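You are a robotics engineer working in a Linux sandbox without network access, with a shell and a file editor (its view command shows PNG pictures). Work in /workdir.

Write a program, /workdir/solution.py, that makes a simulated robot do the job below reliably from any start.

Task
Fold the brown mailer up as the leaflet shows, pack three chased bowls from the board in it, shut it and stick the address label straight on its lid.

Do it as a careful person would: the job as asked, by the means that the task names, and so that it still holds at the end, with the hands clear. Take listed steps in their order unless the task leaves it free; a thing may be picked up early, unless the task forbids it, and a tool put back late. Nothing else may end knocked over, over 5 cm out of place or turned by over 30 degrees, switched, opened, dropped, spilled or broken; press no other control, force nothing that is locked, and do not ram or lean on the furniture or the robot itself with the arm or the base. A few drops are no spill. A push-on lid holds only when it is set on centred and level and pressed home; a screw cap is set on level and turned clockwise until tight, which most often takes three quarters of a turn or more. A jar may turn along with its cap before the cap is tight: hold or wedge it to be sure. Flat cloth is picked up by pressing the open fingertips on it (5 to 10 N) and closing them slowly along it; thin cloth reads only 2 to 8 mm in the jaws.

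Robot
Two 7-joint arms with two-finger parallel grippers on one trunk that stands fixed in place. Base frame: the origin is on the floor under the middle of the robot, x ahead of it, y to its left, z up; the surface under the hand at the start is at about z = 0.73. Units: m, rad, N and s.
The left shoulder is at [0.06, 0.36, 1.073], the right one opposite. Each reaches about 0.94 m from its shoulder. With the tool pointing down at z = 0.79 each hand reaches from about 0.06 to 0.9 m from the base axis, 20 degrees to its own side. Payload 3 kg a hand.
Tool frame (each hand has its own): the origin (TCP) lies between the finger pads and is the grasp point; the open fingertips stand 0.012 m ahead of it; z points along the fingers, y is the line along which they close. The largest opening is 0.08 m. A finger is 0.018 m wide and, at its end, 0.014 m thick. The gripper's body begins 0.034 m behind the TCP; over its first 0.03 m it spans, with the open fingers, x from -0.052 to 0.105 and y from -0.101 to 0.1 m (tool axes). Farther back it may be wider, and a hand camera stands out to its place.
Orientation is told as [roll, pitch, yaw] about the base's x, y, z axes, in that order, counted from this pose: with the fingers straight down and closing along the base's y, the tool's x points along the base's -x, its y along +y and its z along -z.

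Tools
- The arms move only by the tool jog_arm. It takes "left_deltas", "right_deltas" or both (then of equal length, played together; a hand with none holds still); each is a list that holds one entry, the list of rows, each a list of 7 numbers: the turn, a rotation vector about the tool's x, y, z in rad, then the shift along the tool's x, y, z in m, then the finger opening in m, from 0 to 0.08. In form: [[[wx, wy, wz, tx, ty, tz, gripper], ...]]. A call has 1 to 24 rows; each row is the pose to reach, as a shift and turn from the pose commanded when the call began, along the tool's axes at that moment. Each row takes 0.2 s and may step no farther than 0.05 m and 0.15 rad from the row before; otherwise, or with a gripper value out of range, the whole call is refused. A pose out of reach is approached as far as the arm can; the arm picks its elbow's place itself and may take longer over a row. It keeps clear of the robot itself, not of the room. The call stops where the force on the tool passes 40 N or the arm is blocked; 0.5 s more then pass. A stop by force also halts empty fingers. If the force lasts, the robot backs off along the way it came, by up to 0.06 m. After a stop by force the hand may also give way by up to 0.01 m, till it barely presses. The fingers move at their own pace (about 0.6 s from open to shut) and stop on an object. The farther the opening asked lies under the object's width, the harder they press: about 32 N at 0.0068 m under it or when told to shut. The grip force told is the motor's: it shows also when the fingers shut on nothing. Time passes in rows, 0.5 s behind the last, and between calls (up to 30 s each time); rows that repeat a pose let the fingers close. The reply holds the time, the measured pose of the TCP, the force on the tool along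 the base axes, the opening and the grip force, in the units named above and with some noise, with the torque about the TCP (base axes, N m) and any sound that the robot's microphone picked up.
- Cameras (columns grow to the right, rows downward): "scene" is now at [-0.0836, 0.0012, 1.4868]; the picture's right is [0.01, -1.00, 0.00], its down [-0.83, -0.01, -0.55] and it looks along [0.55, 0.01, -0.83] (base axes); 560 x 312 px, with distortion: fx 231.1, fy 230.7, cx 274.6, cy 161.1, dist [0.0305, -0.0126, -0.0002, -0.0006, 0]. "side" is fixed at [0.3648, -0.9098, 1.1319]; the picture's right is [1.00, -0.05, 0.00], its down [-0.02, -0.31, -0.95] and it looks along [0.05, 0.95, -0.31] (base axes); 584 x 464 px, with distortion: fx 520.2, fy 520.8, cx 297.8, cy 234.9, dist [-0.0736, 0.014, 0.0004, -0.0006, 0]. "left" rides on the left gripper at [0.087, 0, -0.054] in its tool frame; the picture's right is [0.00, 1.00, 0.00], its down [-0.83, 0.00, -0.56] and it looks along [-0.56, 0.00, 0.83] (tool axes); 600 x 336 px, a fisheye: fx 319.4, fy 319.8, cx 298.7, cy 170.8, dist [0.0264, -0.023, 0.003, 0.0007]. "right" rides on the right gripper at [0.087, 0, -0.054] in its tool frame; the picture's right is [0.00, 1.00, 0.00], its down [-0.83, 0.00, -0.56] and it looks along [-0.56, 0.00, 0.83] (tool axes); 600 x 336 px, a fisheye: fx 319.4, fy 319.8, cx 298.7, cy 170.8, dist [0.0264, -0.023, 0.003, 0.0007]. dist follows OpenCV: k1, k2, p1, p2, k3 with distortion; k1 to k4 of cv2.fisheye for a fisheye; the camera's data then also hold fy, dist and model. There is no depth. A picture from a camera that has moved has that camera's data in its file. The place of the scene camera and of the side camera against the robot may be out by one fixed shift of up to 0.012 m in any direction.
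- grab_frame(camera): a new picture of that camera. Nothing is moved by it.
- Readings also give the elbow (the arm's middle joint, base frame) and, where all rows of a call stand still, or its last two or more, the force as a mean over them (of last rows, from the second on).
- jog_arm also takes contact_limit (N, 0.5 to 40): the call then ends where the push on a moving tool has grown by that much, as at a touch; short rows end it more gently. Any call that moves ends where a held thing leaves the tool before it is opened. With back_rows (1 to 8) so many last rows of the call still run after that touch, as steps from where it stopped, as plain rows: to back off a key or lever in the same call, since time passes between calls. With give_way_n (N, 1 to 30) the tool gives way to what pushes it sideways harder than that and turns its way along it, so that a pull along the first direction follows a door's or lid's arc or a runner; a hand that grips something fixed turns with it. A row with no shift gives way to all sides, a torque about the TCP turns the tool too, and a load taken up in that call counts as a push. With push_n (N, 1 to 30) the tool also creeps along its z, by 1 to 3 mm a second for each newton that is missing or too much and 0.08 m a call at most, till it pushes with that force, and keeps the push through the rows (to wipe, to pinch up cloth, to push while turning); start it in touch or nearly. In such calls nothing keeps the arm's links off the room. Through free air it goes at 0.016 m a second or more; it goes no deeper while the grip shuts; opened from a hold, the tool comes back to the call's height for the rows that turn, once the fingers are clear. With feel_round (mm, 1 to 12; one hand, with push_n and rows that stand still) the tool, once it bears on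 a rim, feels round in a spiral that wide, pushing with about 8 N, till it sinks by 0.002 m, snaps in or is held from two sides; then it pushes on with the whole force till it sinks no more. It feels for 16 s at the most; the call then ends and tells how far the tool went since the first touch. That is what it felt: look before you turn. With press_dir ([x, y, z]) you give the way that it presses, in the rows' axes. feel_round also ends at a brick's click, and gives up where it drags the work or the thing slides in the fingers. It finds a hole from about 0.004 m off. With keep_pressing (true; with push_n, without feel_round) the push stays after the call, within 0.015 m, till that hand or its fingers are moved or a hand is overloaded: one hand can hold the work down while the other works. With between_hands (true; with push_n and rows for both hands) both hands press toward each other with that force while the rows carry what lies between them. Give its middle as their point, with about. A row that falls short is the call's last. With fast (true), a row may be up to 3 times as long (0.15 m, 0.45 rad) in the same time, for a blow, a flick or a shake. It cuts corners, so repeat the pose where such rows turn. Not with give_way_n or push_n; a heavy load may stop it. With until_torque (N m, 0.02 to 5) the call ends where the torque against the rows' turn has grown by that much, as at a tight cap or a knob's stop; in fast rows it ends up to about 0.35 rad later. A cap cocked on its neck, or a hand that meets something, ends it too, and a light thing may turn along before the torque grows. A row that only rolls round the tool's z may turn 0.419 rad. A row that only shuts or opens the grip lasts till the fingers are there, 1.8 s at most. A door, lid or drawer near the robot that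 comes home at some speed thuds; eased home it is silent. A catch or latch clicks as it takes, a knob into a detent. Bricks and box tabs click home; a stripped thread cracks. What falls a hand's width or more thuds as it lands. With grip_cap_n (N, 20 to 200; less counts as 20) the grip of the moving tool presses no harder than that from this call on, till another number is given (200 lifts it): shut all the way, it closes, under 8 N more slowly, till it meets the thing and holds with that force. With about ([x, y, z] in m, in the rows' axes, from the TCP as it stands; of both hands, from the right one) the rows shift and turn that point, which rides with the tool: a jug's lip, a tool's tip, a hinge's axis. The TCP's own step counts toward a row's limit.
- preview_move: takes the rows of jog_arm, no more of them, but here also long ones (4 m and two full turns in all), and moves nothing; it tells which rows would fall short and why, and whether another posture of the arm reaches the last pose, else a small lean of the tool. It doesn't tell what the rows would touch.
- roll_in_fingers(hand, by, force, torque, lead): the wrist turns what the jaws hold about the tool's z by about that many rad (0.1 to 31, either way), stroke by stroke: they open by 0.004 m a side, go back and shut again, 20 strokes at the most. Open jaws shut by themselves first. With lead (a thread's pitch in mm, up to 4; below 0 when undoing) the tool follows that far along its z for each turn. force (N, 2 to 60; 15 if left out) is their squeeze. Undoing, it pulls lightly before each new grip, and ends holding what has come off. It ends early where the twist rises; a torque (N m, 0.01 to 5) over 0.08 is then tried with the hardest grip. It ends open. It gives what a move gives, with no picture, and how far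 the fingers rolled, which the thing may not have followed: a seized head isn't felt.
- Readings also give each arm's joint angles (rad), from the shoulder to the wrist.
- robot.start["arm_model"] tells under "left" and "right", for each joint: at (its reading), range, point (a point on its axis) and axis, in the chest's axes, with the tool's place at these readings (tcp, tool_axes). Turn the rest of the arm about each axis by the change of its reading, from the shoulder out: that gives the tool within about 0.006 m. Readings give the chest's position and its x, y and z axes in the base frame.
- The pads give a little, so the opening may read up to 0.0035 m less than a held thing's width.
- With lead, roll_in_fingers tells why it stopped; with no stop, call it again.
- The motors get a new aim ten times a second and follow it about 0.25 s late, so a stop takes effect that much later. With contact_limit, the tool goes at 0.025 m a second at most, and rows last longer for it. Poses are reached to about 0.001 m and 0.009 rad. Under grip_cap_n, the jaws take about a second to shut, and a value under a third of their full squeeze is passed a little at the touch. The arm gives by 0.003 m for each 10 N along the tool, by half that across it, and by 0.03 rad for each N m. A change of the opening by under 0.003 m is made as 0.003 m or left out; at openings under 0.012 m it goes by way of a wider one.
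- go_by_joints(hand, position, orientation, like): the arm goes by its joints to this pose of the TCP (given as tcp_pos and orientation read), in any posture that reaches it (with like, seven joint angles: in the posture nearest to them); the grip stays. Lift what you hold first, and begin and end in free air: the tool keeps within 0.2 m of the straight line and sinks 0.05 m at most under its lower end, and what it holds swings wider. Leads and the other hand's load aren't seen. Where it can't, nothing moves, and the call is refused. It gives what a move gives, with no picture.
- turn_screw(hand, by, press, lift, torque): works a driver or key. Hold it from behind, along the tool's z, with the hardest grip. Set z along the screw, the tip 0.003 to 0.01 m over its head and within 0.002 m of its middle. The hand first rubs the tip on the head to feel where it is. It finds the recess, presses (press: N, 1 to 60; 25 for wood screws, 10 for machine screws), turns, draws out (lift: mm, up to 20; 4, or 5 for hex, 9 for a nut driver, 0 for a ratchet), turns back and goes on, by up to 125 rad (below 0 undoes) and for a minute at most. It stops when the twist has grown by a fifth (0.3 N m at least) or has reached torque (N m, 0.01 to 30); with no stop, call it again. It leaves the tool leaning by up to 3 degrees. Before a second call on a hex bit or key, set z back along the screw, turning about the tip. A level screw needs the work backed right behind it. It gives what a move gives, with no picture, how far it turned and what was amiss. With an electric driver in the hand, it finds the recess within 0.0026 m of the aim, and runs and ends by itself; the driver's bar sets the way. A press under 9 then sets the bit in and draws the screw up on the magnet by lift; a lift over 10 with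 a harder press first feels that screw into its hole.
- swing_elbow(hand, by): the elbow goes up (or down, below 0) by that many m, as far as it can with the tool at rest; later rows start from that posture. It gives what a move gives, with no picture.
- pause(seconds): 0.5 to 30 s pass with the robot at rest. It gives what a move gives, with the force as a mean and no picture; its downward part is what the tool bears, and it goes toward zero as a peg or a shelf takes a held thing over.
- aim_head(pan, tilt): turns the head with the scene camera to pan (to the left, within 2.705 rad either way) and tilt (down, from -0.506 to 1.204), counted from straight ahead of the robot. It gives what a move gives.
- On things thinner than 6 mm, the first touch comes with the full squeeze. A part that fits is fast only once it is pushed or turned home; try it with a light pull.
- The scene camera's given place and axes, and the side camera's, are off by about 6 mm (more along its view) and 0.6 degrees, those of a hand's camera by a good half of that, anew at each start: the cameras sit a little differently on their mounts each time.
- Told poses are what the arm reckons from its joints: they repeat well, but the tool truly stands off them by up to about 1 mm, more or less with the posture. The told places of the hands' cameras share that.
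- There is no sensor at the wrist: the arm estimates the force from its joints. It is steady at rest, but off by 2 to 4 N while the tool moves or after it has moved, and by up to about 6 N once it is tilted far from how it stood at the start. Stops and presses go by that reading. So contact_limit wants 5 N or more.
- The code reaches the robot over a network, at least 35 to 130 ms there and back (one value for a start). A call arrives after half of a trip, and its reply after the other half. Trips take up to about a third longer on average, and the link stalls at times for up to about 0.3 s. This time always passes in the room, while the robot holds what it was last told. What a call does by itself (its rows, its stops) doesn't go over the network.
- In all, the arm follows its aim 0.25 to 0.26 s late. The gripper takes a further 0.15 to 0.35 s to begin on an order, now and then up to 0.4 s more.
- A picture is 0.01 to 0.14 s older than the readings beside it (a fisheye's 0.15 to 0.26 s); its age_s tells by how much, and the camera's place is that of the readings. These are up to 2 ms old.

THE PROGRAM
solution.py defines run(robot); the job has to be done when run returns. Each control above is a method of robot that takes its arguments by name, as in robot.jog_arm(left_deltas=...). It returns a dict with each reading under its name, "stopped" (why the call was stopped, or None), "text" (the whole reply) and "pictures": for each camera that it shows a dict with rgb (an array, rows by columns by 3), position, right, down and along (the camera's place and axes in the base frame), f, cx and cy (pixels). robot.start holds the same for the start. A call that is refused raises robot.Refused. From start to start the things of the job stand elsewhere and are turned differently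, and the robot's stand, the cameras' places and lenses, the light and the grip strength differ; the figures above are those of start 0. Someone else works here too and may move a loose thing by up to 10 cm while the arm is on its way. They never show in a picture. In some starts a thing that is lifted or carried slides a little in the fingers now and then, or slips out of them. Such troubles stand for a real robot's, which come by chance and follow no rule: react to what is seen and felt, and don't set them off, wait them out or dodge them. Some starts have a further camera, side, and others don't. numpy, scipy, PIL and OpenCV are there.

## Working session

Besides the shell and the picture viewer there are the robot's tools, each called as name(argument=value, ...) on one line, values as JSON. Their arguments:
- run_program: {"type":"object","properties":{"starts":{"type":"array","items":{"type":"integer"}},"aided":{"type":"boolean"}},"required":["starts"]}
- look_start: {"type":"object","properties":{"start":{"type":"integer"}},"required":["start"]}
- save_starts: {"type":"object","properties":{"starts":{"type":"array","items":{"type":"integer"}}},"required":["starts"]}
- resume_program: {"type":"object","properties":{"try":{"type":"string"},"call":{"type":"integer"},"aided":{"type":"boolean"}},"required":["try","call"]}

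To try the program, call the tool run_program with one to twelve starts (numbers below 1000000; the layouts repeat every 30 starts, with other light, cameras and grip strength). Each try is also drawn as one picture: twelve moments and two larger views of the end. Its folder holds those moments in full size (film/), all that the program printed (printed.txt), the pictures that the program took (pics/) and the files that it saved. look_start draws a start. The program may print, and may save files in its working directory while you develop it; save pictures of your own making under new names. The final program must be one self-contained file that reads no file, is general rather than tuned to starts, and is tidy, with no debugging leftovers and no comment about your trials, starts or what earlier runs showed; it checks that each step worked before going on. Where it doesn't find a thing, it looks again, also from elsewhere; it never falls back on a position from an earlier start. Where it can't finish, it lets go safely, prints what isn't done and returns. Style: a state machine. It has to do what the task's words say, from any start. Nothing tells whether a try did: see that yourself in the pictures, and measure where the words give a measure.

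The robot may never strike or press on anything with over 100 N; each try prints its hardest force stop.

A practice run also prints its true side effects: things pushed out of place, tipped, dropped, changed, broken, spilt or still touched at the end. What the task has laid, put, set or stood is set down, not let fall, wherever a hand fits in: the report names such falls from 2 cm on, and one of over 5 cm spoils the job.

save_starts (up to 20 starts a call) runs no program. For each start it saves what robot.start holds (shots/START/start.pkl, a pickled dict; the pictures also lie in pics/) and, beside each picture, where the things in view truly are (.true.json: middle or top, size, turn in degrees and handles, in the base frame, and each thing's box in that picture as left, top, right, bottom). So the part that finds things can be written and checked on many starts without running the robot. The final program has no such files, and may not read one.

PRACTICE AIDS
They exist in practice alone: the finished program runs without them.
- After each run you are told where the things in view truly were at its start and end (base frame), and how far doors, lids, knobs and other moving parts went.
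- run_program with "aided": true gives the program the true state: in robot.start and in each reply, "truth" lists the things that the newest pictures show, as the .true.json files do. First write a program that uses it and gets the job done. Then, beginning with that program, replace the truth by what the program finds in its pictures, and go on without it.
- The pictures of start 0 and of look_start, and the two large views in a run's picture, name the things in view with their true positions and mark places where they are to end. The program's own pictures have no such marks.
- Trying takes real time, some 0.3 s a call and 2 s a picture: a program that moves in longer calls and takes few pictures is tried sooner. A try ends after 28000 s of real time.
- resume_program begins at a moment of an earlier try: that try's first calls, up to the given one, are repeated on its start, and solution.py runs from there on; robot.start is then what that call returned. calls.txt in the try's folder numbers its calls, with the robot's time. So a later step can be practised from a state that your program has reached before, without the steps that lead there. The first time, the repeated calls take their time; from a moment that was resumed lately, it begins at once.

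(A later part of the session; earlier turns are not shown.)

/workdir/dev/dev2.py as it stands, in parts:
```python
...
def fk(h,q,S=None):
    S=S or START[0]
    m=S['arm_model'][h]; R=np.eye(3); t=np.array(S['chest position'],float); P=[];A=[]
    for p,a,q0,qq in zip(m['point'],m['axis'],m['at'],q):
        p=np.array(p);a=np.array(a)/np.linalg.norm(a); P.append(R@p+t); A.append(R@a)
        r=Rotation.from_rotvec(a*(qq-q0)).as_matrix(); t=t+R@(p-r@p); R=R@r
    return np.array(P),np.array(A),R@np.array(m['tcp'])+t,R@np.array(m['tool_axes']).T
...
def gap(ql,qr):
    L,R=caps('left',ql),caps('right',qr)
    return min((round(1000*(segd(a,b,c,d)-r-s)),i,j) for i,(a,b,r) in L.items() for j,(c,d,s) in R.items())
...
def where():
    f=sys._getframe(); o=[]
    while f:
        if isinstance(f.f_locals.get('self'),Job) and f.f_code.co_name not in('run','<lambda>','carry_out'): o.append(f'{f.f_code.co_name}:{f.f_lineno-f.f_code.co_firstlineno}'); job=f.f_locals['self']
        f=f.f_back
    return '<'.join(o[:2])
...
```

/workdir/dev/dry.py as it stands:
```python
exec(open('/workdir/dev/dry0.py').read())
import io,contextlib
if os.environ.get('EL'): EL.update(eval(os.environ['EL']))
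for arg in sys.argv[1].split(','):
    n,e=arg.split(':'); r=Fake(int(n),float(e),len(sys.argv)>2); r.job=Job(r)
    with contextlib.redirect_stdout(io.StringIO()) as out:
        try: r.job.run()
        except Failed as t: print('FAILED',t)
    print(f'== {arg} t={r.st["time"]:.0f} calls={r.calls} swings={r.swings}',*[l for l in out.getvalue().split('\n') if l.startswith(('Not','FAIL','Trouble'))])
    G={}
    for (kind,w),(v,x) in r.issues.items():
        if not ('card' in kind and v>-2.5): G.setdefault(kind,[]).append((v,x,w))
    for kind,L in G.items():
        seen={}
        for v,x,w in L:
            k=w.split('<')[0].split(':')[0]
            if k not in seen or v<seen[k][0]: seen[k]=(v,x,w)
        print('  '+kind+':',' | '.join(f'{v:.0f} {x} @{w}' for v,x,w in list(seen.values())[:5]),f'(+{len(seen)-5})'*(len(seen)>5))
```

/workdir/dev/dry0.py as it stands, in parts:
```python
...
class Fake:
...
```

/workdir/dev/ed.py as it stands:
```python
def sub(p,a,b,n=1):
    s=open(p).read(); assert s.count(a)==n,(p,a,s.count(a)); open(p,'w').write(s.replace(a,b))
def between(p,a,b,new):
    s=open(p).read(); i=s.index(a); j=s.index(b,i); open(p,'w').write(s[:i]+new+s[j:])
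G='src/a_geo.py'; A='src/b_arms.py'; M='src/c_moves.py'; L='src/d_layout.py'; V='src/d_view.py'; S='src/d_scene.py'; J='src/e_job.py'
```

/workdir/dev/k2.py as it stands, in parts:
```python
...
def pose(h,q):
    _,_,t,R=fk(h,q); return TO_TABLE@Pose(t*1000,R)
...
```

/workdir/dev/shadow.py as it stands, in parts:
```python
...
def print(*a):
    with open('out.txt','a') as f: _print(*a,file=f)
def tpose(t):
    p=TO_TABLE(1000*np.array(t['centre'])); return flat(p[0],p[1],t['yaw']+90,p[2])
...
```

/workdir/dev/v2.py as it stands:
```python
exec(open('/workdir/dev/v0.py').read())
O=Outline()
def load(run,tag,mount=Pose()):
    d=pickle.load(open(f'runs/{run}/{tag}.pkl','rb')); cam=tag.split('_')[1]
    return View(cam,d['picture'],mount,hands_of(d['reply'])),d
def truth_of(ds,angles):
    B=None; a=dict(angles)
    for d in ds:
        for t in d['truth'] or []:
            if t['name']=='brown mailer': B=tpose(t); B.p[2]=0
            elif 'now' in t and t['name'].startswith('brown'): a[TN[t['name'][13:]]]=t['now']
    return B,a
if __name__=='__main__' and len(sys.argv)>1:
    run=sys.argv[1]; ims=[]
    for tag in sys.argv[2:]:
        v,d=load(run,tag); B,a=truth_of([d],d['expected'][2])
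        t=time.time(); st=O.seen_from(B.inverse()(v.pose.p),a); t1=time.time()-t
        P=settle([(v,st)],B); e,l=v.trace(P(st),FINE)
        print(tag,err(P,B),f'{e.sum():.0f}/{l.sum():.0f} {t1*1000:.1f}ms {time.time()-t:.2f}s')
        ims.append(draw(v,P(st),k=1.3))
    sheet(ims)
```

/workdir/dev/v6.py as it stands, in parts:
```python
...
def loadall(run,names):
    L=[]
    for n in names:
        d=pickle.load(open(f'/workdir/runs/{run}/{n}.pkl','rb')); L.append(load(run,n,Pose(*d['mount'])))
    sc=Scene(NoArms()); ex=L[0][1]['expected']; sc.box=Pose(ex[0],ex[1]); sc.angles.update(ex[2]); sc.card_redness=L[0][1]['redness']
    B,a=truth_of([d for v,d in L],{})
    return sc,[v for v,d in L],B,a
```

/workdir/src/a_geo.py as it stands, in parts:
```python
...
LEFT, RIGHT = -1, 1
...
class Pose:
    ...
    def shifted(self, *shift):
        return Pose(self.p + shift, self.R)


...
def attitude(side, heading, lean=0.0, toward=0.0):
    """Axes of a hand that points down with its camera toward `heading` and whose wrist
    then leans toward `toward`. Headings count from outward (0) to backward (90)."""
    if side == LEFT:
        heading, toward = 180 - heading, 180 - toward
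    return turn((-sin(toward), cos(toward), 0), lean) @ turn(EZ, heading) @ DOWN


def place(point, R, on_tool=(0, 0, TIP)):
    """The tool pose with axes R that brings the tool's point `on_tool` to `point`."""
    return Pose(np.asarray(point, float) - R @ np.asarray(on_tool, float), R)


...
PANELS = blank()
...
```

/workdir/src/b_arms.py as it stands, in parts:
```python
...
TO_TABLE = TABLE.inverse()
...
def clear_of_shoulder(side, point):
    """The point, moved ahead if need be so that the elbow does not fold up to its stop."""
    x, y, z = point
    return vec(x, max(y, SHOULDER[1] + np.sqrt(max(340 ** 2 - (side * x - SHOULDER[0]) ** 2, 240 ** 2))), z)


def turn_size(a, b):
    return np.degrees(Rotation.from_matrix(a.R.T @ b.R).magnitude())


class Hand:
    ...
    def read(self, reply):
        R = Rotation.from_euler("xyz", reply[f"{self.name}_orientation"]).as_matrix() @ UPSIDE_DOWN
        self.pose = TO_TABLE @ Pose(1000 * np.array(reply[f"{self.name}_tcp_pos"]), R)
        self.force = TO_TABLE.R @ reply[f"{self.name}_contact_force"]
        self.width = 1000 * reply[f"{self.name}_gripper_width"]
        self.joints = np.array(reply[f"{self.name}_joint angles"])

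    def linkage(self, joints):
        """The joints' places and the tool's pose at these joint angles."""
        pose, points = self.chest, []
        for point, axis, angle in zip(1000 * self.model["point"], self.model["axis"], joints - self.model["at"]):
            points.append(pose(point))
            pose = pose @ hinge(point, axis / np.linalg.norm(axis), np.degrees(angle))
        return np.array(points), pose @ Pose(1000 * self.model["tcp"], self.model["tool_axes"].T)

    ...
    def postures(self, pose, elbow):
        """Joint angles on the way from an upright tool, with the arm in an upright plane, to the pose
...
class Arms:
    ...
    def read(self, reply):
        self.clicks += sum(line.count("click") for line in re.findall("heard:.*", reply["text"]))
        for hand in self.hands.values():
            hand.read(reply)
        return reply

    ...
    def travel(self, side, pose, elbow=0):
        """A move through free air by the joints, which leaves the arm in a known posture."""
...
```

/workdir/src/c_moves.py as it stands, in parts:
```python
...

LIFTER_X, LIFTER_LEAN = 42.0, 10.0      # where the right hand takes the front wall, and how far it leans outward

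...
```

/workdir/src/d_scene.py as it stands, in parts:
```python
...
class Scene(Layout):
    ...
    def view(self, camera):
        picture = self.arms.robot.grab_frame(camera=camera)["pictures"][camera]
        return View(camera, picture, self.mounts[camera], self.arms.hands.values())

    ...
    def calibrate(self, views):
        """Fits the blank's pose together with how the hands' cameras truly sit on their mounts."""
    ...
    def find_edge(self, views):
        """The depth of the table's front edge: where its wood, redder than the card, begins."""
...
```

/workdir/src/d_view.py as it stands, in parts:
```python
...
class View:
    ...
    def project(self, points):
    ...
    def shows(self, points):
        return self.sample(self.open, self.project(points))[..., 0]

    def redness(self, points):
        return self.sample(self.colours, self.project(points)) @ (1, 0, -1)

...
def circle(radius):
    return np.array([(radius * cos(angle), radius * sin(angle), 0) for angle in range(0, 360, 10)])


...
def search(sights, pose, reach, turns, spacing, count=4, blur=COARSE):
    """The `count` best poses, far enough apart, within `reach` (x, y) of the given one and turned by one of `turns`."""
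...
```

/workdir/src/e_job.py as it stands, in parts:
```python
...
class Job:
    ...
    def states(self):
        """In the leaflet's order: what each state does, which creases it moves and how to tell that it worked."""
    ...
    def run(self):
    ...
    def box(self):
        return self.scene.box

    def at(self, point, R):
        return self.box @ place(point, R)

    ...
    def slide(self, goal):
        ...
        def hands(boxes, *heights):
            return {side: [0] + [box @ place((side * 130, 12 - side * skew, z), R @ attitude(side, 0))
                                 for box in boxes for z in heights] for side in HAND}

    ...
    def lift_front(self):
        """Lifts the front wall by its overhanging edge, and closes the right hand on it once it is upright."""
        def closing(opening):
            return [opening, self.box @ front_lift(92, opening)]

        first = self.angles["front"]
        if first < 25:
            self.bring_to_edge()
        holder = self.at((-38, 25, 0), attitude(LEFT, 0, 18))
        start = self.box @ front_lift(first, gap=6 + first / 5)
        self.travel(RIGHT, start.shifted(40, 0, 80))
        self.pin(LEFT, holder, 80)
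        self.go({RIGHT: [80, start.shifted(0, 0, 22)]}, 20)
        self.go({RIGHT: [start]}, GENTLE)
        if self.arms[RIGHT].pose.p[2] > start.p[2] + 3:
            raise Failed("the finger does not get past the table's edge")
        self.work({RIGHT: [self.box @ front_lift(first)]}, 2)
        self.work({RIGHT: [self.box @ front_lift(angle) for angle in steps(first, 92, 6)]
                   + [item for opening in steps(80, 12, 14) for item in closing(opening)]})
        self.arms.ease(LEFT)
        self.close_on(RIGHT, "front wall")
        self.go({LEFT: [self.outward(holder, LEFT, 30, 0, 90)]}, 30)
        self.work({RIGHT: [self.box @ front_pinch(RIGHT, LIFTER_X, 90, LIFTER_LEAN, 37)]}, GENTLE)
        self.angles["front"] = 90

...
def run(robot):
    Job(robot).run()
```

```bash
cd /workdir && cat dev/dry0.py dev/fake.py dev/dryscene.py dev/shadow.py dev/dev2.py dev/upto.py | cut -c1-220
```

```text
"""joint-level dry run: dry.py layout edge [card]"""
import sys,pickle,json,glob,os
os.chdir('/workdir')
for f in 'src/a_geo.py src/b_arms.py src/c_moves.py src/d_layout.py src/d_view.py src/d_scene.py dev/chk.py dev/dev2.py dev/dryscene.py src/e_job.py'.split(): exec(compile(open(f).read(),f,'exec'))
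DRY=True
class Fake:
    class Refused(Exception): pass
    def __init__(s,n,edge,card):
        s.start=pickle.load(open(f'shots/{n}/start.pkl','rb')); s.edge=edge; s.card=card; s.issues={}; s.rec=[]
        T={}
        for f in glob.glob(f'shots/{n}/pics/*.true.json'):
            d=json.load(open(f))
            for t in (d if isinstance(d,list) else d['things']): T[t['name']+(str(t['centre']) if 'bowl' in t['name'] else '')]=t
        if 'board' not in T:
            b=sorted(t['centre'] for k,t in T.items() if 'bowl' in k); T['board']={'name':'board','centre':np.mean(b,0),'yaw':np.degrees(np.arctan2(b[-1][1]-b[0][1],b[-1][0]-b[0][0]))-90}
        s.start['truth']=list(T.values()); s.st={k:v for k,v in s.start.items() if k not in('truth','pictures')}; s.st.update(text='',stopped=None); s.calls=0; s.swings=0
        s.q={h:np.array(s.st[h+'_joint angles']) for h in HAND.values()}; s.w={h:80 for h in s.q}; s.lim={h:np.array(s.start['arm_model'][h]['range']).T for h in s.q}
    def issue(s,kind,value,extra=''):
        k=(kind,where())
        if k not in s.issues or value<s.issues[k][0]: s.issues[k]=(value,extra)
    def ik(s,h,q,p,R):
        lo,hi=s.lim[h]; q=np.array(q,float)
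        for _ in range(40):
            P,A,t,Q=fk(h,q); e=np.r_[p-t,0.3*Rotation.from_matrix(R@Q.T).as_rotvec()]
            if np.linalg.norm(e)<1e-4: break
            J=np.vstack([np.cross(A,t-P).T,A.T*0.3])
            for _ in range(2):
                d=J.T@np.linalg.solve(J@J.T+1e-4*np.eye(6),e); J=J*~((q+d<lo+.03)|(q+d>hi-.03))
            q=np.clip(q+d*min(1,0.1/np.abs(d).max()),lo+.03,hi-.03)
        if np.linalg.norm(e)>2e-3: s.issue('REACH '+h,-1000*np.linalg.norm(e),str(np.round(q,1)))
        m=np.minimum(q-lo,hi-q)
        if m.min()<0.06: s.issue('limit '+h,m.min(),f'j{m.argmin()+1}')
        return q
    def tell(s):
        for h,q in s.q.items():
            _,_,t,R=fk(h,q); s.st[h+'_tcp_pos']=list(t); s.st[h+'_orientation']=list(Rotation.from_matrix(R@UPSIDE_DOWN).as_euler('xyz')); s.st[h+'_joint angles']=list(q)
        return dict(s.st)
    def check(s,free):
        g=gap(s.q['left'],s.q['right'])
        if g[0]<20: s.issue('gap',g[0],f'{g[1]}/{g[2]}')
        T={}
        for h,q in s.q.items():
            P,_,t,R=fk(h,q); T[h]=TO_TABLE@Pose(1000*t,R); W=TO_TABLE(1000*P)
            if h=='left' and W[3,0]<-450: s.issue('elbow',W[3,0])
            if W[5,1]<70 and abs(W[5,0])<260: s.issue('trunk '+h,W[5,1],str(W[5].round()))
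            if s.card:
                sc=s.job.scene; pts,l=hand_pts(s.w[h]); Q=T[h](pts)
                if Q[l>=4][:,2].min()<4 and Q[l>=4][Q[l>=4][:,2]<4][:,1].max()>s.edge: s.issue('table '+h,Q[l>=4][:,2].min())
                if sc.feeder:
                    d=np.maximum(distance_to(sc.feeder,FEEDER,Q),Q[:,2]-75).min()
                    if d<6: s.issue('feeder '+h,d)
                    d=min(np.maximum(np.linalg.norm(Q[:,:2]-b[:2],axis=1)-27,Q[:,2]-32).min() for b in sc.loose+[vec(0,0,0)])
                    if d<6 and 'pack' not in where(): s.issue('bowl '+h,d)
                if free and h in free and T[h].p[2]<330:
                    n,(d,b)=min(hcard(T[h],s.w[h],sc.angles,sc.box).items(),key=lambda t:t[1][0])
                    if d<3: s.issue('card '+h,d,f'{n}:{b}')
        if np.linalg.norm(T['left'].p-T['right'].p)<300:
            d=hh(T['left'],s.w['left'],T['right'],s.w['right'])
            if d[0]<6: s.issue('hands',*d)
    def jog_arm(s,**kw):
        s.calls+=1; base={h:fk(h,s.q[h])[2:] for h in s.q}; rows={h:np.array(kw[h+'_deltas'][0]) for h in s.q if h+'_deltas' in kw}
        f=sys._getframe(); free=False
        while f: free|=f.f_code.co_name=='go'; f=f.f_back
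        n=len(next(iter(rows.values()))); assert n<=24
        for i in range(n):
            for h,r in rows.items():
                prev=r[i-1] if i else np.zeros(7); r=r[i]
                assert np.linalg.norm(r[3:6]-prev[3:6])<=0.05,'shift'; assert (Rotation.from_rotvec(prev[:3]).inv()*Rotation.from_rotvec(r[:3])).magnitude()<=0.15,'turn'; assert 0<=r[6]<=0.08
                t,R=base[h]; s.q[h]=s.ik(h,s.q[h],t+R@r[3:6],R@Rotation.from_rotvec(r[:3]).as_matrix()); s.w[h]=r[6]*1000
                k=where(); s.st[h+'_gripper_width']=r[6] or (0.052 if 'pack' in k else 0.009 if 'hold_wall' in k else 0.0003 if 'label' in k else 0.003)
            s.rec.append(('row',where(),{h:(base[h][0]+base[h][1]@r[i][3:6],base[h][1]@Rotation.from_rotvec(r[i][:3]).as_matrix()) for h,r in rows.items()}))
            if s.card is not None: s.check(free and rows)
        s.st['time']+=0.5+0.2*n; return s.tell()
    def go_by_joints(s,hand,position,orientation,like):
        s.swings+=1; q0=s.q[hand]; q1=s.ik(hand,like,np.array(position),Rotation.from_euler('xyz',orientation).as_matrix()@UPSIDE_DOWN)
        a,b=fk(hand,q0)[2],fk(hand,q1)[2]
        for u in np.linspace(0,1,7)[1:]:
            s.q[hand]=q0+u*(q1-q0); p=fk(hand,s.q[hand])[2]; d=1000*segd(p,p,a,b+1e-6)
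            if d>45: s.issue('bulge',-d,hand)
            if p[2]<min(a[2],b[2])-0.02: s.issue('sinks',1000*(p[2]-min(a[2],b[2])),hand)
            s.check([hand])
        s.st['time']+=2.5; return s.tell()
    def pause(s,seconds): s.st['time']+=seconds; return s.tell()
    def aim_head(s,**k): return s.tell()
    def grab_frame(s,camera): s.st['time']+=0.2; return {}
"""dry run: fake.py [try] -> runs solution.py against a kinematic stand-in, from the last pickled picture of that try"""
import sys,pickle,runpy,numpy as np,os,glob
from scipy.spatial.transform import Rotation as Rot
D=np.diag([-1.,1,-1])
class Fake:
    class Refused(Exception): pass
    def __init__(s,start):
        s.start=start; s.st={k:v for k,v in start.items() if k!='truth'}; s.st['text']=''; s.st['stopped']=None; s.first=True; s.n=0
    def jog_arm(s,**kw):
        s.n+=1
        for h in('left','right'):
            if h+'_deltas' in kw:
                rows=np.array(kw[h+'_deltas'][0]); assert len(rows)<=24
                prev=np.zeros(7)
                for r in rows:
                    assert np.linalg.norm(r[3:6]-prev[3:6])<=0.05,'shift'; assert (Rot.from_rotvec(prev[:3]).inv()*Rot.from_rotvec(r[:3])).magnitude()<=0.15,'turn'; assert 0<=r[6]<=0.08; prev=r
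                R=Rot.from_euler('xyz',s.st[h+'_orientation']).as_matrix()@D
                s.st[h+'_tcp_pos']=list(np.array(s.st[h+'_tcp_pos'])+R@r[3:6]); s.st[h+'_orientation']=list(Rot.from_matrix(R@Rot.from_rotvec(r[:3]).as_matrix()@D).as_euler('xyz')); s.st[h+'_gripper_width']=r[6]
        s.st['time']+=0.5+0.2*len(rows); return dict(s.st)
    def pause(s,seconds): s.st['time']+=seconds; return dict(s.st)
    def aim_head(s,**k): return dict(s.st)
    def grab_frame(s,camera):
        r=dict(s.st); r['pictures']={camera:next(iter(s.start['pictures'].values()))}; return r
f=sys.argv[1]
start={**pickle.load(open('/workdir/shots/19/start.pkl','rb')),**pickle.load(open(f,'rb'))}
os.makedirs('/tmp/fake',exist_ok=True); os.chdir('/tmp/fake')
runpy.run_path('/workdir/solution.py')['run'](Fake(start))
def tpose(t):
    p=TO_TABLE(1000*np.array(t['centre'])); return flat(p[0],p[1],t['yaw']+90,p[2])
class Scene(Scene):
    def views(s,*sides): return [None]*len(sides)
    def find_blank(s,tilt):
        s.T={t['name']:t for t in s.arms.robot.start['truth']}; s.box=tpose(s.T['brown mailer']); s.box.p[2]=0
    def take_stock(s,*a):
        s.edge=s.arms.robot.edge; s.set_label(tpose(s.T['address label']))
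        s.loose=[tpose(t).p+(0,0,11) for t in s.arms.robot.start['truth'] if 'bowl' in t['name']]; s.board=tpose(s.T['board'])
    def follow(s,*a): s.arms.clicks+=0
    def find_loose_bowls(s,v): pass
    def find_packed_bowls(s,v): s.packed=[0]*(3-len(s.loose))
    def find_label(s,v,near,reach): return near@Pose((24,0,0)) if reach==72 else near
_read=Arms.read
def read(s,r):
    s.clicks+='roll_side' in where(); return _read(s,r)
Arms.read=read

# ---- dev: vision with the truth beside it
_print=print
def print(*a):
    with open('out.txt','a') as f: _print(*a,file=f)
def tpose(t):
    p=TO_TABLE(1000*np.array(t['centre'])); return flat(p[0],p[1],t['yaw']+90,p[2])
def err(a,b):
    d=b.inverse()@a; return f'{d.p[0]:.0f},{d.p[1]:.0f},{yaw_of(d):.0f}'
def abbr(k): return ''.join(w[0] for w in k.split()).upper()
class Scene(Scene):
    n=0; truth={}; bowls=[]
    def view(s,c):
        g=s.arms.robot.grab_frame(camera=c); s.n+=1
        for t in g.get('truth') or []: s.truth[t['name']]=(s.arms.reply['time'],t)
        s.bowls=[tpose(t).p for t in g.get('truth') or [] if 'bowl' in t['name']] or s.bowls
        pickle.dump({'picture':g['pictures'][c],'truth':g.get('truth'),'reply':{k:v for k,v in s.arms.reply.items() if k not in('pictures','truth')},'expected':(s.box.p,s.box.R,dict(s.angles)),'mount':(s.mounts[c].p,s.mo
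        return View(c,g['pictures'][c],s.mounts[c],s.arms.hands.values())
    def fresh(s,name):
        t,x=s.truth.get(name,(-9,None)); return x if t==s.arms.reply['time'] else None
    def take_stock(s,*a):
        try: super().take_stock(*a)
        finally: print('   stock',f'M={s.box.p[:2]} y{yaw_of(s.box):.0f} edge',s.edge and round(s.edge),*[f'{n[-6:]} e{err(p,tpose(s.truth[n][1]))}' for n,p in (('brown mailer',s.box),('board',s.board),('address label',s
    def follow(s,views,creases):
        old=s.box; super().follow(views,creases); names=[n for c in creases for n in (c[:1] if isinstance(c,tuple) else (c,))]
        T={TN[k[13:]]:s.fresh(k)['now'] for k in s.truth if k.startswith('brown mailer ') and s.fresh(k) and 'now' in s.fresh(k)}; M=s.fresh('brown mailer')
        print(f'   <{s.n} t{s.arms.reply["time"]:.0f}> M={s.box.p[0]:.0f},{s.box.p[1]:.0f},{yaw_of(s.box):.0f} d={err(s.box,old)}',f'e={err(s.box,tpose(M))}' if M else '',f'q{clearness(s.sights(views,s.angles),s.box):.1f
              *[f'{abbr(k)}={s.angles[k]:.0f}'+(f'({T[k]:.0f})' if k in T else '') for k in s.angles if k in names or abs(T.get(k,s.angles[k])-s.angles[k])>6])
    def find_loose_bowls(s,v):
        super().find_loose_bowls(v); print(f'   <{s.n}> loose',*[f'{b[0]:.0f},{b[1]:.0f}'+(f'(e{min(np.linalg.norm((b-t)[:2]) for t in s.bowls):.0f})' if s.bowls else '') for b in s.loose])
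    def find_packed_bowls(s,v):
        super().find_packed_bowls(v); print('   packed',*[f'{b[0]:.0f},{b[1]:.0f}' for b in s.packed])
    def find_label(s,views,near,reach):
        p=super().find_label(views,near,reach); t=s.fresh('address label')
        print(f'   <{s.n}> label',p and err(p,near),p and t and f"e={p.p-tpose(t).p} y{yaw_of(p)-yaw_of(tpose(t)):.0f} t{t['tilt']}"); return p

# ---- dev helpers
import pickle
np.set_printoptions(precision=1,suppress=True,linewidth=200)
def short(n): return ''.join(w[0] for w in n[13:].split()).upper() if 'lid'!=n[13:] else 'LID'
TN={'front wall':'front','back wall':'back','lid':'lid','tuck flap':'tuck'}
for _s in HAND.values():
    TN.update({f'{_s} front ear':f'{_s} front ear',f'{_s} back ear':f'{_s} back ear',f'{_s} outer wall':f'{_s} outer',f'{_s} wall top':f'{_s} top',f'{_s} inner wall':f'{_s} inner',f'{_s} lid wing':f'{_s} wing'})
PRESET={}; LOG=[]
def reach(side,T):
    d=T.inverse()((side*360,60,343))+(0,0,207); return np.hypot(np.hypot(d[0],d[1])-88,d[2])
START=[None]
def fk(h,q,S=None):
    S=S or START[0]
    m=S['arm_model'][h]; R=np.eye(3); t=np.array(S['chest position'],float); P=[];A=[]
    for p,a,q0,qq in zip(m['point'],m['axis'],m['at'],q):
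        p=np.array(p);a=np.array(a)/np.linalg.norm(a); P.append(R@p+t); A.append(R@a)
        r=Rotation.from_rotvec(a*(qq-q0)).as_matrix(); t=t+R@(p-r@p); R=R@r
    return np.array(P),np.array(A),R@np.array(m['tcp'])+t,R@np.array(m['tool_axes']).T
def caps(h,q):
    P,A,tcp,R=fk(h,q); W=P[5]; f=-A[4] if A[4]@(W-P[3])<0 else A[4]; n=A[5]*(-1 if h=='left' else 1); z=R[:,2]
    c7=tcp-0.207*z
    return {'fork':(W+.085*n,W+.085*n-.13*f,.043),'fore':(W-.26*f,W-.17*f+.03*n,.055),'l6':(W-.01*n,W+.04*n,.048),'l6b':(W,c7,.045),'l7':(c7-.04*z,c7+.09*z,.045),'body':(tcp-.07*z-.075*R[:,1],tcp-.07*z+.075*R[:,1],.03),'
def segd(a,b,c,d):
    s=np.linspace(0,1,12)[:,None]; p=a+s*(b-a); u=d-c; t=np.clip((p-c)@u/(u@u),0,1)[:,None]; return np.linalg.norm(p-c-t*u,axis=1).min()
def gap(ql,qr):
    L,R=caps('left',ql),caps('right',qr)
    return min((round(1000*(segd(a,b,c,d)-r-s)),i,j) for i,(a,b,r) in L.items() for j,(c,d,s) in R.items())
DRY=False
import sys
def where():
    f=sys._getframe(); o=[]
    while f:
        if isinstance(f.f_locals.get('self'),Job) and f.f_code.co_name not in('run','<lambda>','carry_out'): o.append(f'{f.f_code.co_name}:{f.f_lineno-f.f_code.co_firstlineno}'); job=f.f_locals['self']
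        f=f.f_back
    return '<'.join(o[:2])
Arms0=Arms
class Arms(Arms0):
    def __init__(s,robot):
        START[0]=robot.start; s.reply=robot.start; super().__init__(robot)
    def read(s,r):
        super().read(r); s.reply=r
        if DRY: return r
        LOG.append({**{k:v for k,v in r.items() if k not in ('pictures','truth')},'where':where(),'aim':{k:(s[k].aim.p,s[k].aim.R) for k in HAND}}); pickle.dump(LOG[-1],open('log.pkl','ab'))
        g=gap(r['left_joint angles'],r['right_joint angles'])
        if g[0]<15: print('   gap',g,f"t={r['time']:.0f}",where())
        for l in s.reply['text'].split('\n'):
            if l and not l.startswith(('time','left_','right_','chest','head','left joints allow','right joints allow','stops so far')): print('   !!',l[:130],f"t={r['time']:.0f}",where())
        return r
    def sh(s,tag,*sides):
        o=f'[{tag}] t={s.reply["time"]:.0f}'
        for k in sides:
            h=s[k]; o+=f' {h.name[0]} tip={h.pose((0,0,TIP))} e={h.pose.p-h.aim.p} F={h.force} w={h.width:.1f}'
        print(o)
def run(robot):
    job=Job(robot); S=job.states()[:UPTO]; job.states=lambda:S; job.run()
```

```bash
cd /workdir && time python3 dev/dry.py 19:413,0:215,21:494 card
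```

```text
== 19:413 t=791 calls=268 swings=105
  feeder right: -2  @slide:13<bring_to_edge:9 
  gap: -7 fork/l7 @lift_front:17<succeeds:2 | -5 fork/l7 @close_on:1<lift_front:20 | 19 body/body @fold_tuck:9<succeeds:2 
  card right: -7 right wing:body @lift_back:8<succeeds:2 
== 0:215 t=837 calls=268 swings=122
  gap: -8 fork/l6b @lift_front:17<succeeds:2 | 10 fork/l6b @close_on:1<lift_front:20 | 4 l6/fork @fold_ear:11<fold_ears:3 | 19 body/body @fold_tuck:9<succeeds:2 
  limit right: 0 j5 @crease_front:13<succeeds:2 | 0 j5 @let_go:1<crease_front:17 
  REACH right: -57 [ 0.3  0.8  0.4  2.  -2.8 -0.5  1.9] @crease_front:13<succeeds:2 
  table right: 0  @let_go:1<crease_front:17 
  card right: -11 front:body @let_go:4<crease_front:17 | -4 front:tip @rest:2<look:3 | -7 right wing:body @lift_back:8<succeeds:2 
  sinks: -84 right @rest:2<look:3 
  bulge: -123 right @rest:2<look:3 
  feeder right: 2  @raise_side:12<succeeds:2 
  limit left: 0 j4 @find_bowl:13<pack_bowl:9 | 0 j4 @pack_bowl:10<pack:6 
  REACH left: -15 [ 0.1 -0.   0.   3.  -0.   0.2  0.1] @find_bowl:13<pack_bowl:9 
== 21:494 t=783 calls=267 swings=100
  gap: -7 fork/l7 @lift_front:17<succeeds:2 | -5 fork/l7 @close_on:1<lift_front:20 | 19 body/body @fold_tuck:9<succeeds:2 | 17 fork/body @shut:14<succeeds:2 
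  card right: -7 right wing:body @lift_back:8<succeeds:2 
real	1m5.241s
user	1m4.429s
sys	0m0.155s
```

```bash
cd /workdir && cat > dev/dq.py <<'E'
"""dq.py layout edge hand nstates [pattern] -> joints after each call"""
exec(open('/workdir/dev/dry0.py').read())
import io,contextlib
r=Fake(int(sys.argv[1]),float(sys.argv[2]),False); r.job=job=Job(r); h=sys.argv[3]; S=job.states()[:int(sys.argv[4])]; job.states=lambda:S
tell=r.tell; O=[]
def t2():
    P,_,t,R=fk(h,r.q[h]); O.append(f'{where():45s} {np.round(r.q[h],2).tolist()} tcp={TO_TABLE(1000*t).round()} W={TO_TABLE(1000*P[5]).round()} gap={gap(r.q["left"],r.q["right"])[0]}'); return tell()
r.tell=t2
with contextlib.redirect_stdout(io.StringIO()): job.run()
last=None
for o in O:
    if (len(sys.argv)<6 or re.search(sys.argv[5],o[:45])) and o[45:100]!=last: print(o)
    last=o[45:100]
print(r.lim[h].round(2).tolist())
E
python3 dev/dq.py 0 215 right 3 'front'
```

```text
lift_front:10<succeeds:2                      [1.4, -0.61, -0.82, 2.92, -0.69, 0.72, -0.31] tcp=[140. 309. 207.] W=[231. 266. 409.] gap=217
lift_front:10<succeeds:2                      [1.88, -0.96, -1.34, 2.92, -1.34, 0.95, 0.16] tcp=[120. 283. 168.] W=[225. 271. 367.] gap=203
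lift_front:10<succeeds:2                      [2.07, -0.73, -1.5, 2.92, -1.55, 0.7, 0.4] tcp=[ 98. 258. 128.] W=[206. 258. 325.] gap=198
lift_front:10<succeeds:2                      [1.45, -0.01, -0.74, 2.9, -1.47, 0.02, 0.6] tcp=[ 90. 243. 109.] W=[194. 253. 308.] gap=203
lift_front:10<succeeds:2                      [0.8, 0.09, 0.0, 2.78, -1.99, 0.04, 1.19] tcp=[ 82. 229.  90.] W=[150. 264. 301.] gap=207
lift_front:12<succeeds:2                      [0.79, 0.37, 0.13, 2.58, -2.19, 0.14, 1.49] tcp=[ 42. 229.  32.] W=[ 85. 269. 249.] gap=5
lift_front:13<succeeds:2                      [0.75, 0.45, 0.18, 2.54, -2.28, 0.19, 1.57] tcp=[ 42. 229.  10.] W=[ 78. 269. 228.] gap=-3
lift_front:16<succeeds:2                      [0.74, 0.45, 0.16, 2.53, -2.28, 0.17, 1.56] tcp=[ 42. 238.  10.] W=[ 79. 278. 228.] gap=-5
lift_front:17<succeeds:2                      [1.1, 0.46, -0.36, 2.52, -1.77, -0.29, 1.01] tcp=[ 39. 255.  38.] W=[121. 329. 234.] gap=10
lift_front:22<succeeds:2                      [1.05, 0.44, -0.31, 2.56, -1.71, -0.26, 0.94] tcp=[ 42. 249.  39.] W=[129. 320. 233.] gap=42
carry:4<crease_front:9                        [1.16, 0.59, -0.54, 2.32, -1.93, -0.45, 1.14] tcp=[ 42. 321.  39.] W=[114. 401. 236.] gap=168
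crease_front:13<succeeds:2                    [0.27, 0.81, 0.36, 2.01, -2.83, -0.53, 1.91] tcp=[ 49. 314.  20.] W=[ 78. 464. 185.] gap=203
let_go:1<crease_front:17                      [0.12, 0.78, 0.49, 2.21, -2.8, -0.24, 1.84] tcp=[ 54. 290.   3.] W=[111. 417. 180.] gap=103
let_go:4<crease_front:17                      [0.02, 0.6, 0.54, 2.28, -2.79, -0.36, 1.83] tcp=[ 77. 303.  62.] W=[134. 429. 239.] gap=114
[[-2.86, -1.73, -2.86, 0.1, -2.86, -0.58, -3.65], [2.86, 1.73, 2.86, 3.04, 2.86, 3.12, 2.08]]
```

```bash
cd /workdir && python3 - <<'E'
exec(open('dev/ed.py').read())
sub(J,"self.travel(RIGHT, start.shifted(40, 0, 80))","self.travel(RIGHT, start.shifted(40, 0, 80), 30)")
sub(J,"holder = self.at((-38, 25, 0), attitude(LEFT, 0, 18))","holder = self.at((-48, 25, 0), attitude(LEFT, 0, 20))")
E
python3 dev/dq.py 0 215 right 3 'front'; python3 dev/dq.py 2 313 right 3 'front';  python3 dev/dq.py 21 494 right 3 'front'
```

```text
lift_front:10<succeeds:2                      [1.4, -0.61, -0.81, 2.92, -0.68, 0.72, -0.31] tcp=[140. 309. 207.] W=[231. 266. 409.] gap=217
lift_front:10<succeeds:2                      [1.87, -0.95, -1.34, 2.92, -1.33, 0.94, 0.15] tcp=[120. 283. 168.] W=[225. 271. 367.] gap=202
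lift_front:10<succeeds:2                      [2.07, -0.71, -1.49, 2.92, -1.55, 0.68, 0.4] tcp=[ 98. 258. 128.] W=[206. 258. 325.] gap=198
lift_front:10<succeeds:2                      [0.72, -0.01, -0.01, 2.9, -1.46, 0.01, 0.59] tcp=[ 90. 243. 109.] W=[194. 253. 308.] gap=203
lift_front:10<succeeds:2                      [-0.71, 0.52, 1.4, 2.87, -1.85, 0.51, 0.81] tcp=[ 82. 229.  90.] W=[178. 247. 292.] gap=207
lift_front:12<succeeds:2                      [-0.32, 0.78, 1.07, 2.71, -2.03, 0.7, 0.94] tcp=[ 42. 229.  32.] W=[129. 254. 237.] gap=65
lift_front:13<succeeds:2                      [-0.27, 0.85, 1.0, 2.67, -2.11, 0.73, 0.97] tcp=[ 42. 229.  10.] W=[127. 256. 216.] gap=66
lift_front:16<succeeds:2                      [-0.28, 0.84, 0.99, 2.66, -2.1, 0.71, 0.95] tcp=[ 42. 238.  10.] W=[128. 264. 216.] gap=65
lift_front:17<succeeds:2                      [-0.41, 0.8, 1.03, 2.64, -1.71, 0.51, 0.55] tcp=[ 39. 255.  38.] W=[149. 301. 229.] gap=29
lift_front:22<succeeds:2                      [-0.42, 0.8, 1.03, 2.65, -1.73, 0.51, 0.57] tcp=[ 42. 249.  39.] W=[151. 296. 230.] gap=58
carry:4<crease_front:9                        [-0.46, 0.82, 1.0, 2.55, -1.57, 0.5, 0.31] tcp=[ 42. 321.  39.] W=[160. 348. 228.] gap=169
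crease_front:13<succeeds:2                    [-0.61, 1.13, 1.09, 2.38, -0.91, 0.81, -0.31] tcp=[ 42. 338.  34.] W=[161. 404. 214.] gap=201
let_go:4<crease_front:17                      [-0.73, 1.08, 1.24, 2.37, -0.8, 0.94, -0.37] tcp=[ 53. 368.  91.] W=[170. 429. 273.] gap=77
[[-2.86, -1.73, -2.86, 0.1, -2.86, -0.58, -3.65], [2.86, 1.73, 2.86, 3.04, 2.86, 3.12, 2.08]]
lift_front:10<succeeds:2                      [0.5, -0.24, 0.32, 2.92, 0.17, 0.32, -0.6] tcp=[105. 323. 168.] W=[176. 231. 361.] gap=181
lift_front:10<succeeds:2                      [0.28, -0.16, 0.59, 2.91, 0.26, 0.19, -0.72] tcp=[ 95. 322. 148.] W=[168. 223. 337.] gap=176
lift_front:10<succeeds:2                      [-0.95, 0.21, 1.54, 2.82, -1.08, 0.21, 0.19] tcp=[ 85. 322. 129.] W=[199. 293. 320.] gap=171
lift_front:10<succeeds:2                      [-0.62, 0.56, 1.19, 2.69, -1.75, 0.46, 0.54] tcp=[ 66. 322.  90.] W=[176. 323. 286.] gap=166
lift_front:12<succeeds:2                      [-0.36, 0.81, 0.99, 2.53, -1.93, 0.61, 0.68] tcp=[ 26. 322.  32.] W=[130. 332. 231.] gap=63
lift_front:13<succeeds:2                      [-0.32, 0.87, 0.94, 2.5, -2.0, 0.63, 0.71] tcp=[ 26. 322.  10.] W=[128. 334. 210.] gap=69
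lift_front:16<succeeds:2                      [-0.32, 0.87, 0.94, 2.48, -1.99, 0.62, 0.69] tcp=[ 26. 331.  10.] W=[129. 342. 209.] gap=63
lift_front:17<succeeds:2                      [-0.43, 0.86, 0.99, 2.46, -1.5, 0.53, 0.23] tcp=[ 23. 348.  38.] W=[143. 368. 227.] gap=20
lift_front:22<succeeds:2                      [-0.43, 0.85, 0.99, 2.48, -1.51, 0.52, 0.25] tcp=[ 26. 342.  39.] W=[146. 363. 228.] gap=59
carry:4<crease_front:9                        [-0.45, 0.93, 0.99, 2.32, -1.37, 0.58, 0.01] tcp=[ 23. 419.  38.] W=[145. 420. 227.] gap=173
crease_front:13<succeeds:2                    [-0.52, 1.21, 1.1, 2.07, -0.82, 0.97, -0.45] tcp=[ 23. 436.  34.] W=[137. 492. 220.] gap=188
let_go:4<crease_front:17                      [-0.58, 1.15, 1.2, 2.04, -0.74, 1.09, -0.5] tcp=[ 34. 466.  91.] W=[146. 519. 278.] gap=77
[[-2.86, -1.73, -2.86, 0.1, -2.86, -0.58, -3.65], [2.86, 1.73, 2.86, 3.04, 2.86, 3.12, 2.08]]
lift_front:10<succeeds:2                      [-0.07, 0.19, 0.64, 2.43, -0.24, 0.43, -0.43] tcp=[ 66. 487. 168.] W=[145. 402. 361.] gap=165
lift_front:10<succeeds:2                      [-0.35, 0.7, 0.88, 2.24, -1.34, 0.43, -0.01] tcp=[ 27. 503.  90.] W=[150. 459. 273.] gap=157
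lift_front:12<succeeds:2                      [-0.16, 0.87, 0.76, 2.09, -1.49, 0.45, 0.13] tcp=[-13. 503.  32.] W=[109. 471. 218.] gap=45
lift_front:13<succeeds:2                      [-0.13, 0.91, 0.72, 2.05, -1.55, 0.44, 0.17] tcp=[-13. 503.  10.] W=[109. 475. 197.] gap=51
lift_front:16<succeeds:2                      [-0.13, 0.93, 0.72, 2.03, -1.53, 0.45, 0.14] tcp=[-13. 512.  10.] W=[109. 481. 196.] gap=45
lift_front:17<succeeds:2                      [-0.26, 0.99, 0.89, 1.98, -1.07, 0.62, -0.3] tcp=[-16. 529.  38.] W=[103. 503. 228.] gap=9
lift_front:22<succeeds:2                      [-0.27, 0.98, 0.89, 2.0, -1.08, 0.61, -0.28] tcp=[-13. 522.  38.] W=[106. 498. 228.] gap=62
carry:4<crease_front:9                        [-0.2, 0.99, 0.88, 1.97, -1.08, 0.62, -0.23] tcp=[-42. 510.  38.] W=[ 78. 490. 227.] gap=117
crease_front:13<succeeds:2                    [-0.22, 1.26, 1.02, 1.62, -0.65, 1.11, -0.6] tcp=[-42. 527.  34.] W=[ 65. 573. 226.] gap=171
let_go:4<crease_front:17                      [-0.25, 1.2, 1.08, 1.56, -0.6, 1.22, -0.63] tcp=[-31. 557.  91.] W=[ 75. 602. 284.] gap=77
[[-2.86, -1.73, -2.86, 0.1, -2.86, -0.58, -3.65], [2.86, 1.73, 2.86, 3.04, 2.86, 3.12, 2.08]]
```

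```bash
cd /workdir && python3 - <<'E'
exec(open('dev/ed.py').read())
sub(J,"self.travel(RIGHT, start.shifted(40, 0, 80), 30)","self.travel(RIGHT, start.shifted(30, max(360 - start.p[1], 0), 80), 30)")
sub(J,"holder = self.at((-48, 25, 0), attitude(LEFT, 0, 20))","holder = self.at((-52, 25, 0), attitude(LEFT, 0, 20))")
sub(M,"42.0, 10.0 ","42.0, 14.0 ")
sub(J,"place((side * 130, 12 - side * skew, z)","place((side * 122, 12 - side * skew, z)")
E
cat > /tmp/t.py <<'E'
exec(open('/workdir/dev/dry0.py').read())
B=[]
for n in range(30):
    r=Fake(n,300,False); b=[tpose(t).p for t in r.start['truth'] if 'bowl' in t['name']]
    b=min(b,key=lambda p:np.hypot(p[0]+360,p[1]-60)); B.append((round(np.hypot(b[0]+360,b[1]-60)),n,b[:2].round().tolist()))
print(sorted(B)[:10])
r=Fake(0,215,False); job=Job(r); h=job.arms[LEFT]
for p in [(-338,353,75),(-338,353,21),(-338,300,75)]:
  for e in (0,15,30,-15,-30,-45):
    T=place(p,attitude(LEFT,-90)); q=h.postures(T,e)[-1]; P,t=h.linkage(q); print(p,e,q.round(2).tolist(),'err',np.linalg.norm(t.p-T.p).round(),turn_size(t,T).round(),'elbow',P[3].round(),'W',P[5].round())
E
python3 /tmp/t.py
```

```text
[(294, 0, [-338.0, 353.0]), (295, 20, [-376.0, 355.0]), (346, 11, [-395.0, 404.0]), (349, 17, [-370.0, 409.0]), (350, 3, [-331.0, 409.0]), (353, 27, [-351.0, 413.0]), (358, 14, [-404.0, 415.0]), (366, 29, [-396.0, 424.0]), (371, 28, [-430.0, 424.0]), (376, 15, [-364.0, 436.0])]
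(-338, 353, 75) 0 [2.09, 1.61, -1.37, 2.91, 1.78, 1.56, -0.82] err 0.0 0.0 elbow [-46. -27. 315.] W [-273.  293.  294.]
(-338, 353, 75) 15 [1.9, 0.52, -1.45, 2.92, 1.31, 0.54, -0.8] err 0.0 0.0 elbow [-176.   84.  612.] W [-275.  292.  294.]
(-338, 353, 75) 30 [1.9, 0.52, -1.45, 2.92, 1.3, 0.54, -0.8] err 0.0 0.0 elbow [-177.   84.  612.] W [-275.  292.  294.]
(-338, 353, 75) -15 [1.9, 0.53, -1.45, 2.92, 1.31, 0.55, -0.8] err 0.0 0.0 elbow [-174.   83.  611.] W [-275.  292.  294.]
(-338, 353, 75) -30 [1.9, 0.53, -1.45, 2.92, 1.31, 0.55, -0.8] err 0.0 0.0 elbow [-174.   83.  610.] W [-275.  292.  294.]
(-338, 353, 75) -45 [1.94, 0.77, -1.44, 2.9, 1.45, 0.77, -0.86] err 0.0 0.0 elbow [-117.   53.  562.] W [-272.  295.  294.]
(-338, 353, 21) 0 [0.36, 0.28, -0.0, 2.86, 1.19, -0.0, -0.84] err 0.0 0.0 elbow [-302.  217.  624.] W [-273.  294.  240.]
(-338, 353, 21) 15 [0.12, 0.27, 0.17, 2.92, 0.86, -0.06, -0.57] err 0.0 0.0 elbow [-327.  219.  626.] W [-291.  279.  240.]
(-338, 353, 21) 30 [0.12, 0.27, 0.17, 2.92, 0.86, -0.06, -0.57] err 0.0 0.0 elbow [-327.  219.  626.] W [-291.  279.  240.]
(-338, 353, 21) -15 [1.12, 0.39, -0.68, 2.81, 1.5, 0.24, -1.02] err 0.0 0.0 elbow [-221.  186.  611.] W [-263.  307.  240.]
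(-338, 353, 21) -30 [1.49, 0.59, -0.99, 2.81, 1.61, 0.48, -1.03] err 0.0 0.0 elbow [-153.  147.  581.] W [-263.  308.  240.]
(-338, 353, 21) -45 [1.69, 0.82, -1.13, 2.82, 1.69, 0.72, -1.01] err 0.0 0.0 elbow [-98. 104. 534.] W [-264.  306.  240.]
(-338, 300, 75) 0 [2.01, 1.06, -1.38, 2.92, 1.57, 1.06, -0.85] err 35.0 3.0 elbow [-70.  14. 485.] W [-268.  287.  283.]
(-338, 300, 75) 15 [2.0, 1.04, -1.38, 2.92, 1.57, 1.05, -0.85] err 35.0 3.0 elbow [-71.  16. 489.] W [-268.  287.  283.]
(-338, 300, 75) 30 [2.0, 1.04, -1.38, 2.92, 1.57, 1.05, -0.85] err 35.0 3.0 elbow [-72.  16. 490.] W [-268.  287.  283.]
(-338, 300, 75) -15 [2.01, 1.05, -1.38, 2.92, 1.57, 1.06, -0.85] err 35.0 3.0 elbow [-71.  15. 488.] W [-268.  287.  283.]
(-338, 300, 75) -30 [2.01, 1.05, -1.39, 2.92, 1.57, 1.06, -0.85] err 35.0 3.0 elbow [-70.  15. 487.] W [-268.  287.  283.]
(-338, 300, 75) -45 [2.01, 1.05, -1.38, 2.92, 1.57, 1.06, -0.85] err 35.0 3.0 elbow [-70.  15. 486.] W [-268.  287.  283.]
```

```bash
cd /workdir && cat dev/v6.py dev/v7.py; ls runs | tail -22; ls runs/071_start14
```

```text
exec(open('/workdir/dev/v2.py').read().split("if __name__")[0])
class NoArms:
    def __init__(s): s.robot=s; s.hands={}
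def loadall(run,names):
    L=[]
    for n in names:
        d=pickle.load(open(f'/workdir/runs/{run}/{n}.pkl','rb')); L.append(load(run,n,Pose(*d['mount'])))
    sc=Scene(NoArms()); ex=L[0][1]['expected']; sc.box=Pose(ex[0],ex[1]); sc.angles.update(ex[2]); sc.card_redness=L[0][1]['redness']
    B,a=truth_of([d for v,d in L],{})
    return sc,[v for v,d in L],B,a
exec(open('/workdir/dev/v6.py').read())
for run,ns in (('067_start7',['p14_right','p15_left']),('067_start7',['p16_right','p17_left']),('067_start7',['p20_right','p21_left'])):
    sc,vs,B,a=loadall(run,ns); t=time.time(); ex=sc.angles['front']
    sc.follow(vs,['front','left front ear','right front ear'])
    print(err(sc.box,B),ex,[(round(sc.angles[k]),a.get(k)) for k in ('front','left front ear','right front ear')],time.time()-t)
060_start19
061_start19
062_start19
063_start19
064_start19
065_start19
066_start19
067_start0
067_start12
067_start21
067_start7
068_start12
069_start12
070_start0
071_start0
071_start14
071_start19
071_start2
071_start21
071_start7
072_start7
073_start19
calls.txt
film
film.png
log.pkl
out.txt
p01_scene.pkl
p02_left.pkl
p03_right.pkl
p04_left.pkl
p05_right.pkl
p06_left.pkl
p07_right.pkl
p08_scene.pkl
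p09_left.pkl
p10_right.pkl
p11_left.pkl
p12_right.pkl
p13_left.pkl
p14_right.pkl
p15_scene.pkl
p16_left.pkl
p17_right.pkl
p18_left.pkl
p19_right.pkl
p20_left.pkl
p21_right.pkl
p22_right.pkl
p23_left.pkl
p24_right.pkl
p25_left.pkl
p26_right.pkl
p27_left.pkl
p28_right.pkl
p29_left.pkl
p30_right.pkl
p31_left.pkl
pics
printed.txt
solution.py
```

```bash
cd /workdir && cat > dev/v8.py <<'E'
exec(open('/workdir/dev/v6.py').read())
for run in ('071_start14','071_start0','071_start2','071_start7','071_start19','071_start21','067_start12'):
    ns=['p02_left','p03_right','p04_left','p05_right','p06_left','p07_right']
    sc,vs,B,a=loadall(run,ns); sc.box=B; sc.calibrate(vs)
    sc.card_redness={view.camera: np.median(view.redness(sc.box(circle(45)))) for view in vs}
    try: print(run,sc.find_edge(vs))
    except Failed as t: print(run,t)
E
python3 dev/v8.py
python3 - <<'E'
exec(open('/workdir/dev/ed.py').read())
import os; os.chdir('/workdir')
sub(A,'''def turn_size(a, b):''','''def upright_or_leaning(side, point):
    """The pose of a hand over the point; near the shoulder its wrist leans ahead, to spare the elbow its stop."""
    short = clear_of_shoulder(side, point)[1] - point[1] - 15
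    return place(point, attitude(side, -90, np.clip(short / 3.8, 0, 25), 90), (0, 0, 0))


def turn_size(a, b):''')
E
grep -n "place((\*bowl\|def above\|R = attitude(LEFT, -90)" src/e_job.py
```

```text
071_start14 266.246341398022
071_start0 215.5833649669451
071_start2 313.60830774570275
071_start7 364.99871681585967
071_start19 413.802860103238
071_start21 the table's edge is not to be seen
067_start12 414.7029870977021
513:        R = attitude(LEFT, -90)
524:                self.go({LEFT: [place((*bowl[:2], height), R)]})
534:        R = attitude(LEFT, -90)
539:        def above(z):
540:            return place((*bowl[:2], z), R)
```

```bash
cd /workdir && cat > dev/v8.py <<'E'
exec(open('/workdir/dev/v6.py').read())
ims=[]
for run in ('071_start14','071_start21'):
    ns=['p02_left','p03_right','p04_left','p05_right','p06_left','p07_right']
    sc,vs,B,a=loadall(run,ns); sc.box=B; sc.calibrate(vs)
    sc.card_redness={view.camera: np.median(view.redness(sc.box(circle(45)))) for view in vs}
    self=sc
    nearest = min(self.box(panel[3])[:, 1].min() for panel in PANELS.values())
    depths = np.arange(nearest - 250, nearest + 20)
    grid = np.stack(np.meshgrid(np.arange(-240, 241, 10) + self.box.p[0], depths, 0), -1)[:, :, 0]
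    wood = shown = 0
    for view in vs:
        weight = view.shows(grid) * (depths < view.pose.p[1])[:, None]
        wood += (weight * (view.redness(grid) > self.card_redness[view.camera] - 0.08)).sum(1)
        shown += weight.sum(1)
    print(run,nearest,[round(v.pose.p[1]) for v in vs]); print([(int(d),round(float(w/(s+5)),2),int(s)) for d,w,s in zip(depths,wood,shown)][::8])
    row=[]
    for v in vs[:3]:
        im=v.picture['rgb'].copy()
        for y,c in ((266,(255,0,0)),(290,(0,255,0))) if '14' in run else ((494,(255,0,0)),):
            for p in v.project(np.array([(x,y,0.) for x in range(-300,300,20)])): cv2.circle(im,tuple(np.int32(p).tolist()),1,c,-1)
        row.append(im)
    ims.append(np.hstack(row))
cv2.imwrite('v/s.png',np.vstack(ims)[...,::-1])
E
python3 dev/v8.py
```

```text
071_start14 362.746341398022 [312, 284, 466, 462, 334, 311]
[(112, 0.0, 134), (120, 0.0, 138), (128, 0.0, 143), (136, 0.0, 146), (144, 0.0, 147), (152, 0.0, 148), (160, 0.0, 146), (168, 0.0, 146), (176, 0.0, 144), (184, 0.0, 144), (192, 0.0, 142), (200, 0.0, 141), (208, 0.0, 139), (216, 0.0, 139), (224, 0.0, 138), (232, 0.0, 136), (240, 0.0, 136), (248, 0.0, 139), (256, 0.0, 144), (264, 0.38, 149), (272, 0.96, 154), (280, 0.97, 163), (288, 0.96, 151), (296, 0.12, 160), (304, 0.13, 169), (312, 0.1, 114), (320, 0.14, 132), (328, 0.13, 137), (336, 0.15, 94), (344, 0.09, 94), (352, 0.15, 94), (360, 0.15, 94), (368, 0.28, 94), (376, 0.44, 94)]
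071_start21 484.3773943635143 [448, 444, 625, 619, 476, 470]
[(234, 0.0, 102), (242, 0.0, 110), (250, 0.0, 123), (258, 0.0, 130), (266, 0.0, 133), (274, 0.0, 137), (282, 0.0, 141), (290, 0.0, 145), (298, 0.0, 147), (306, 0.0, 148), (314, 0.0, 146), (322, 0.0, 145), (330, 0.0, 143), (338, 0.0, 143), (346, 0.0, 141), (354, 0.0, 141), (362, 0.0, 139), (370, 0.02, 139), (378, 0.05, 137), (386, 0.08, 137), (394, 0.09, 137), (402, 0.08, 137), (410, 0.11, 145), (418, 0.11, 151), (426, 0.15, 160), (434, 0.16, 168), (442, 0.18, 176), (450, 0.14, 146), (458, 0.13, 152), (466, 0.15, 156), (474, 0.02, 127), (482, 0.08, 95), (490, 0.21, 94), (498, 0.29, 94)]
```

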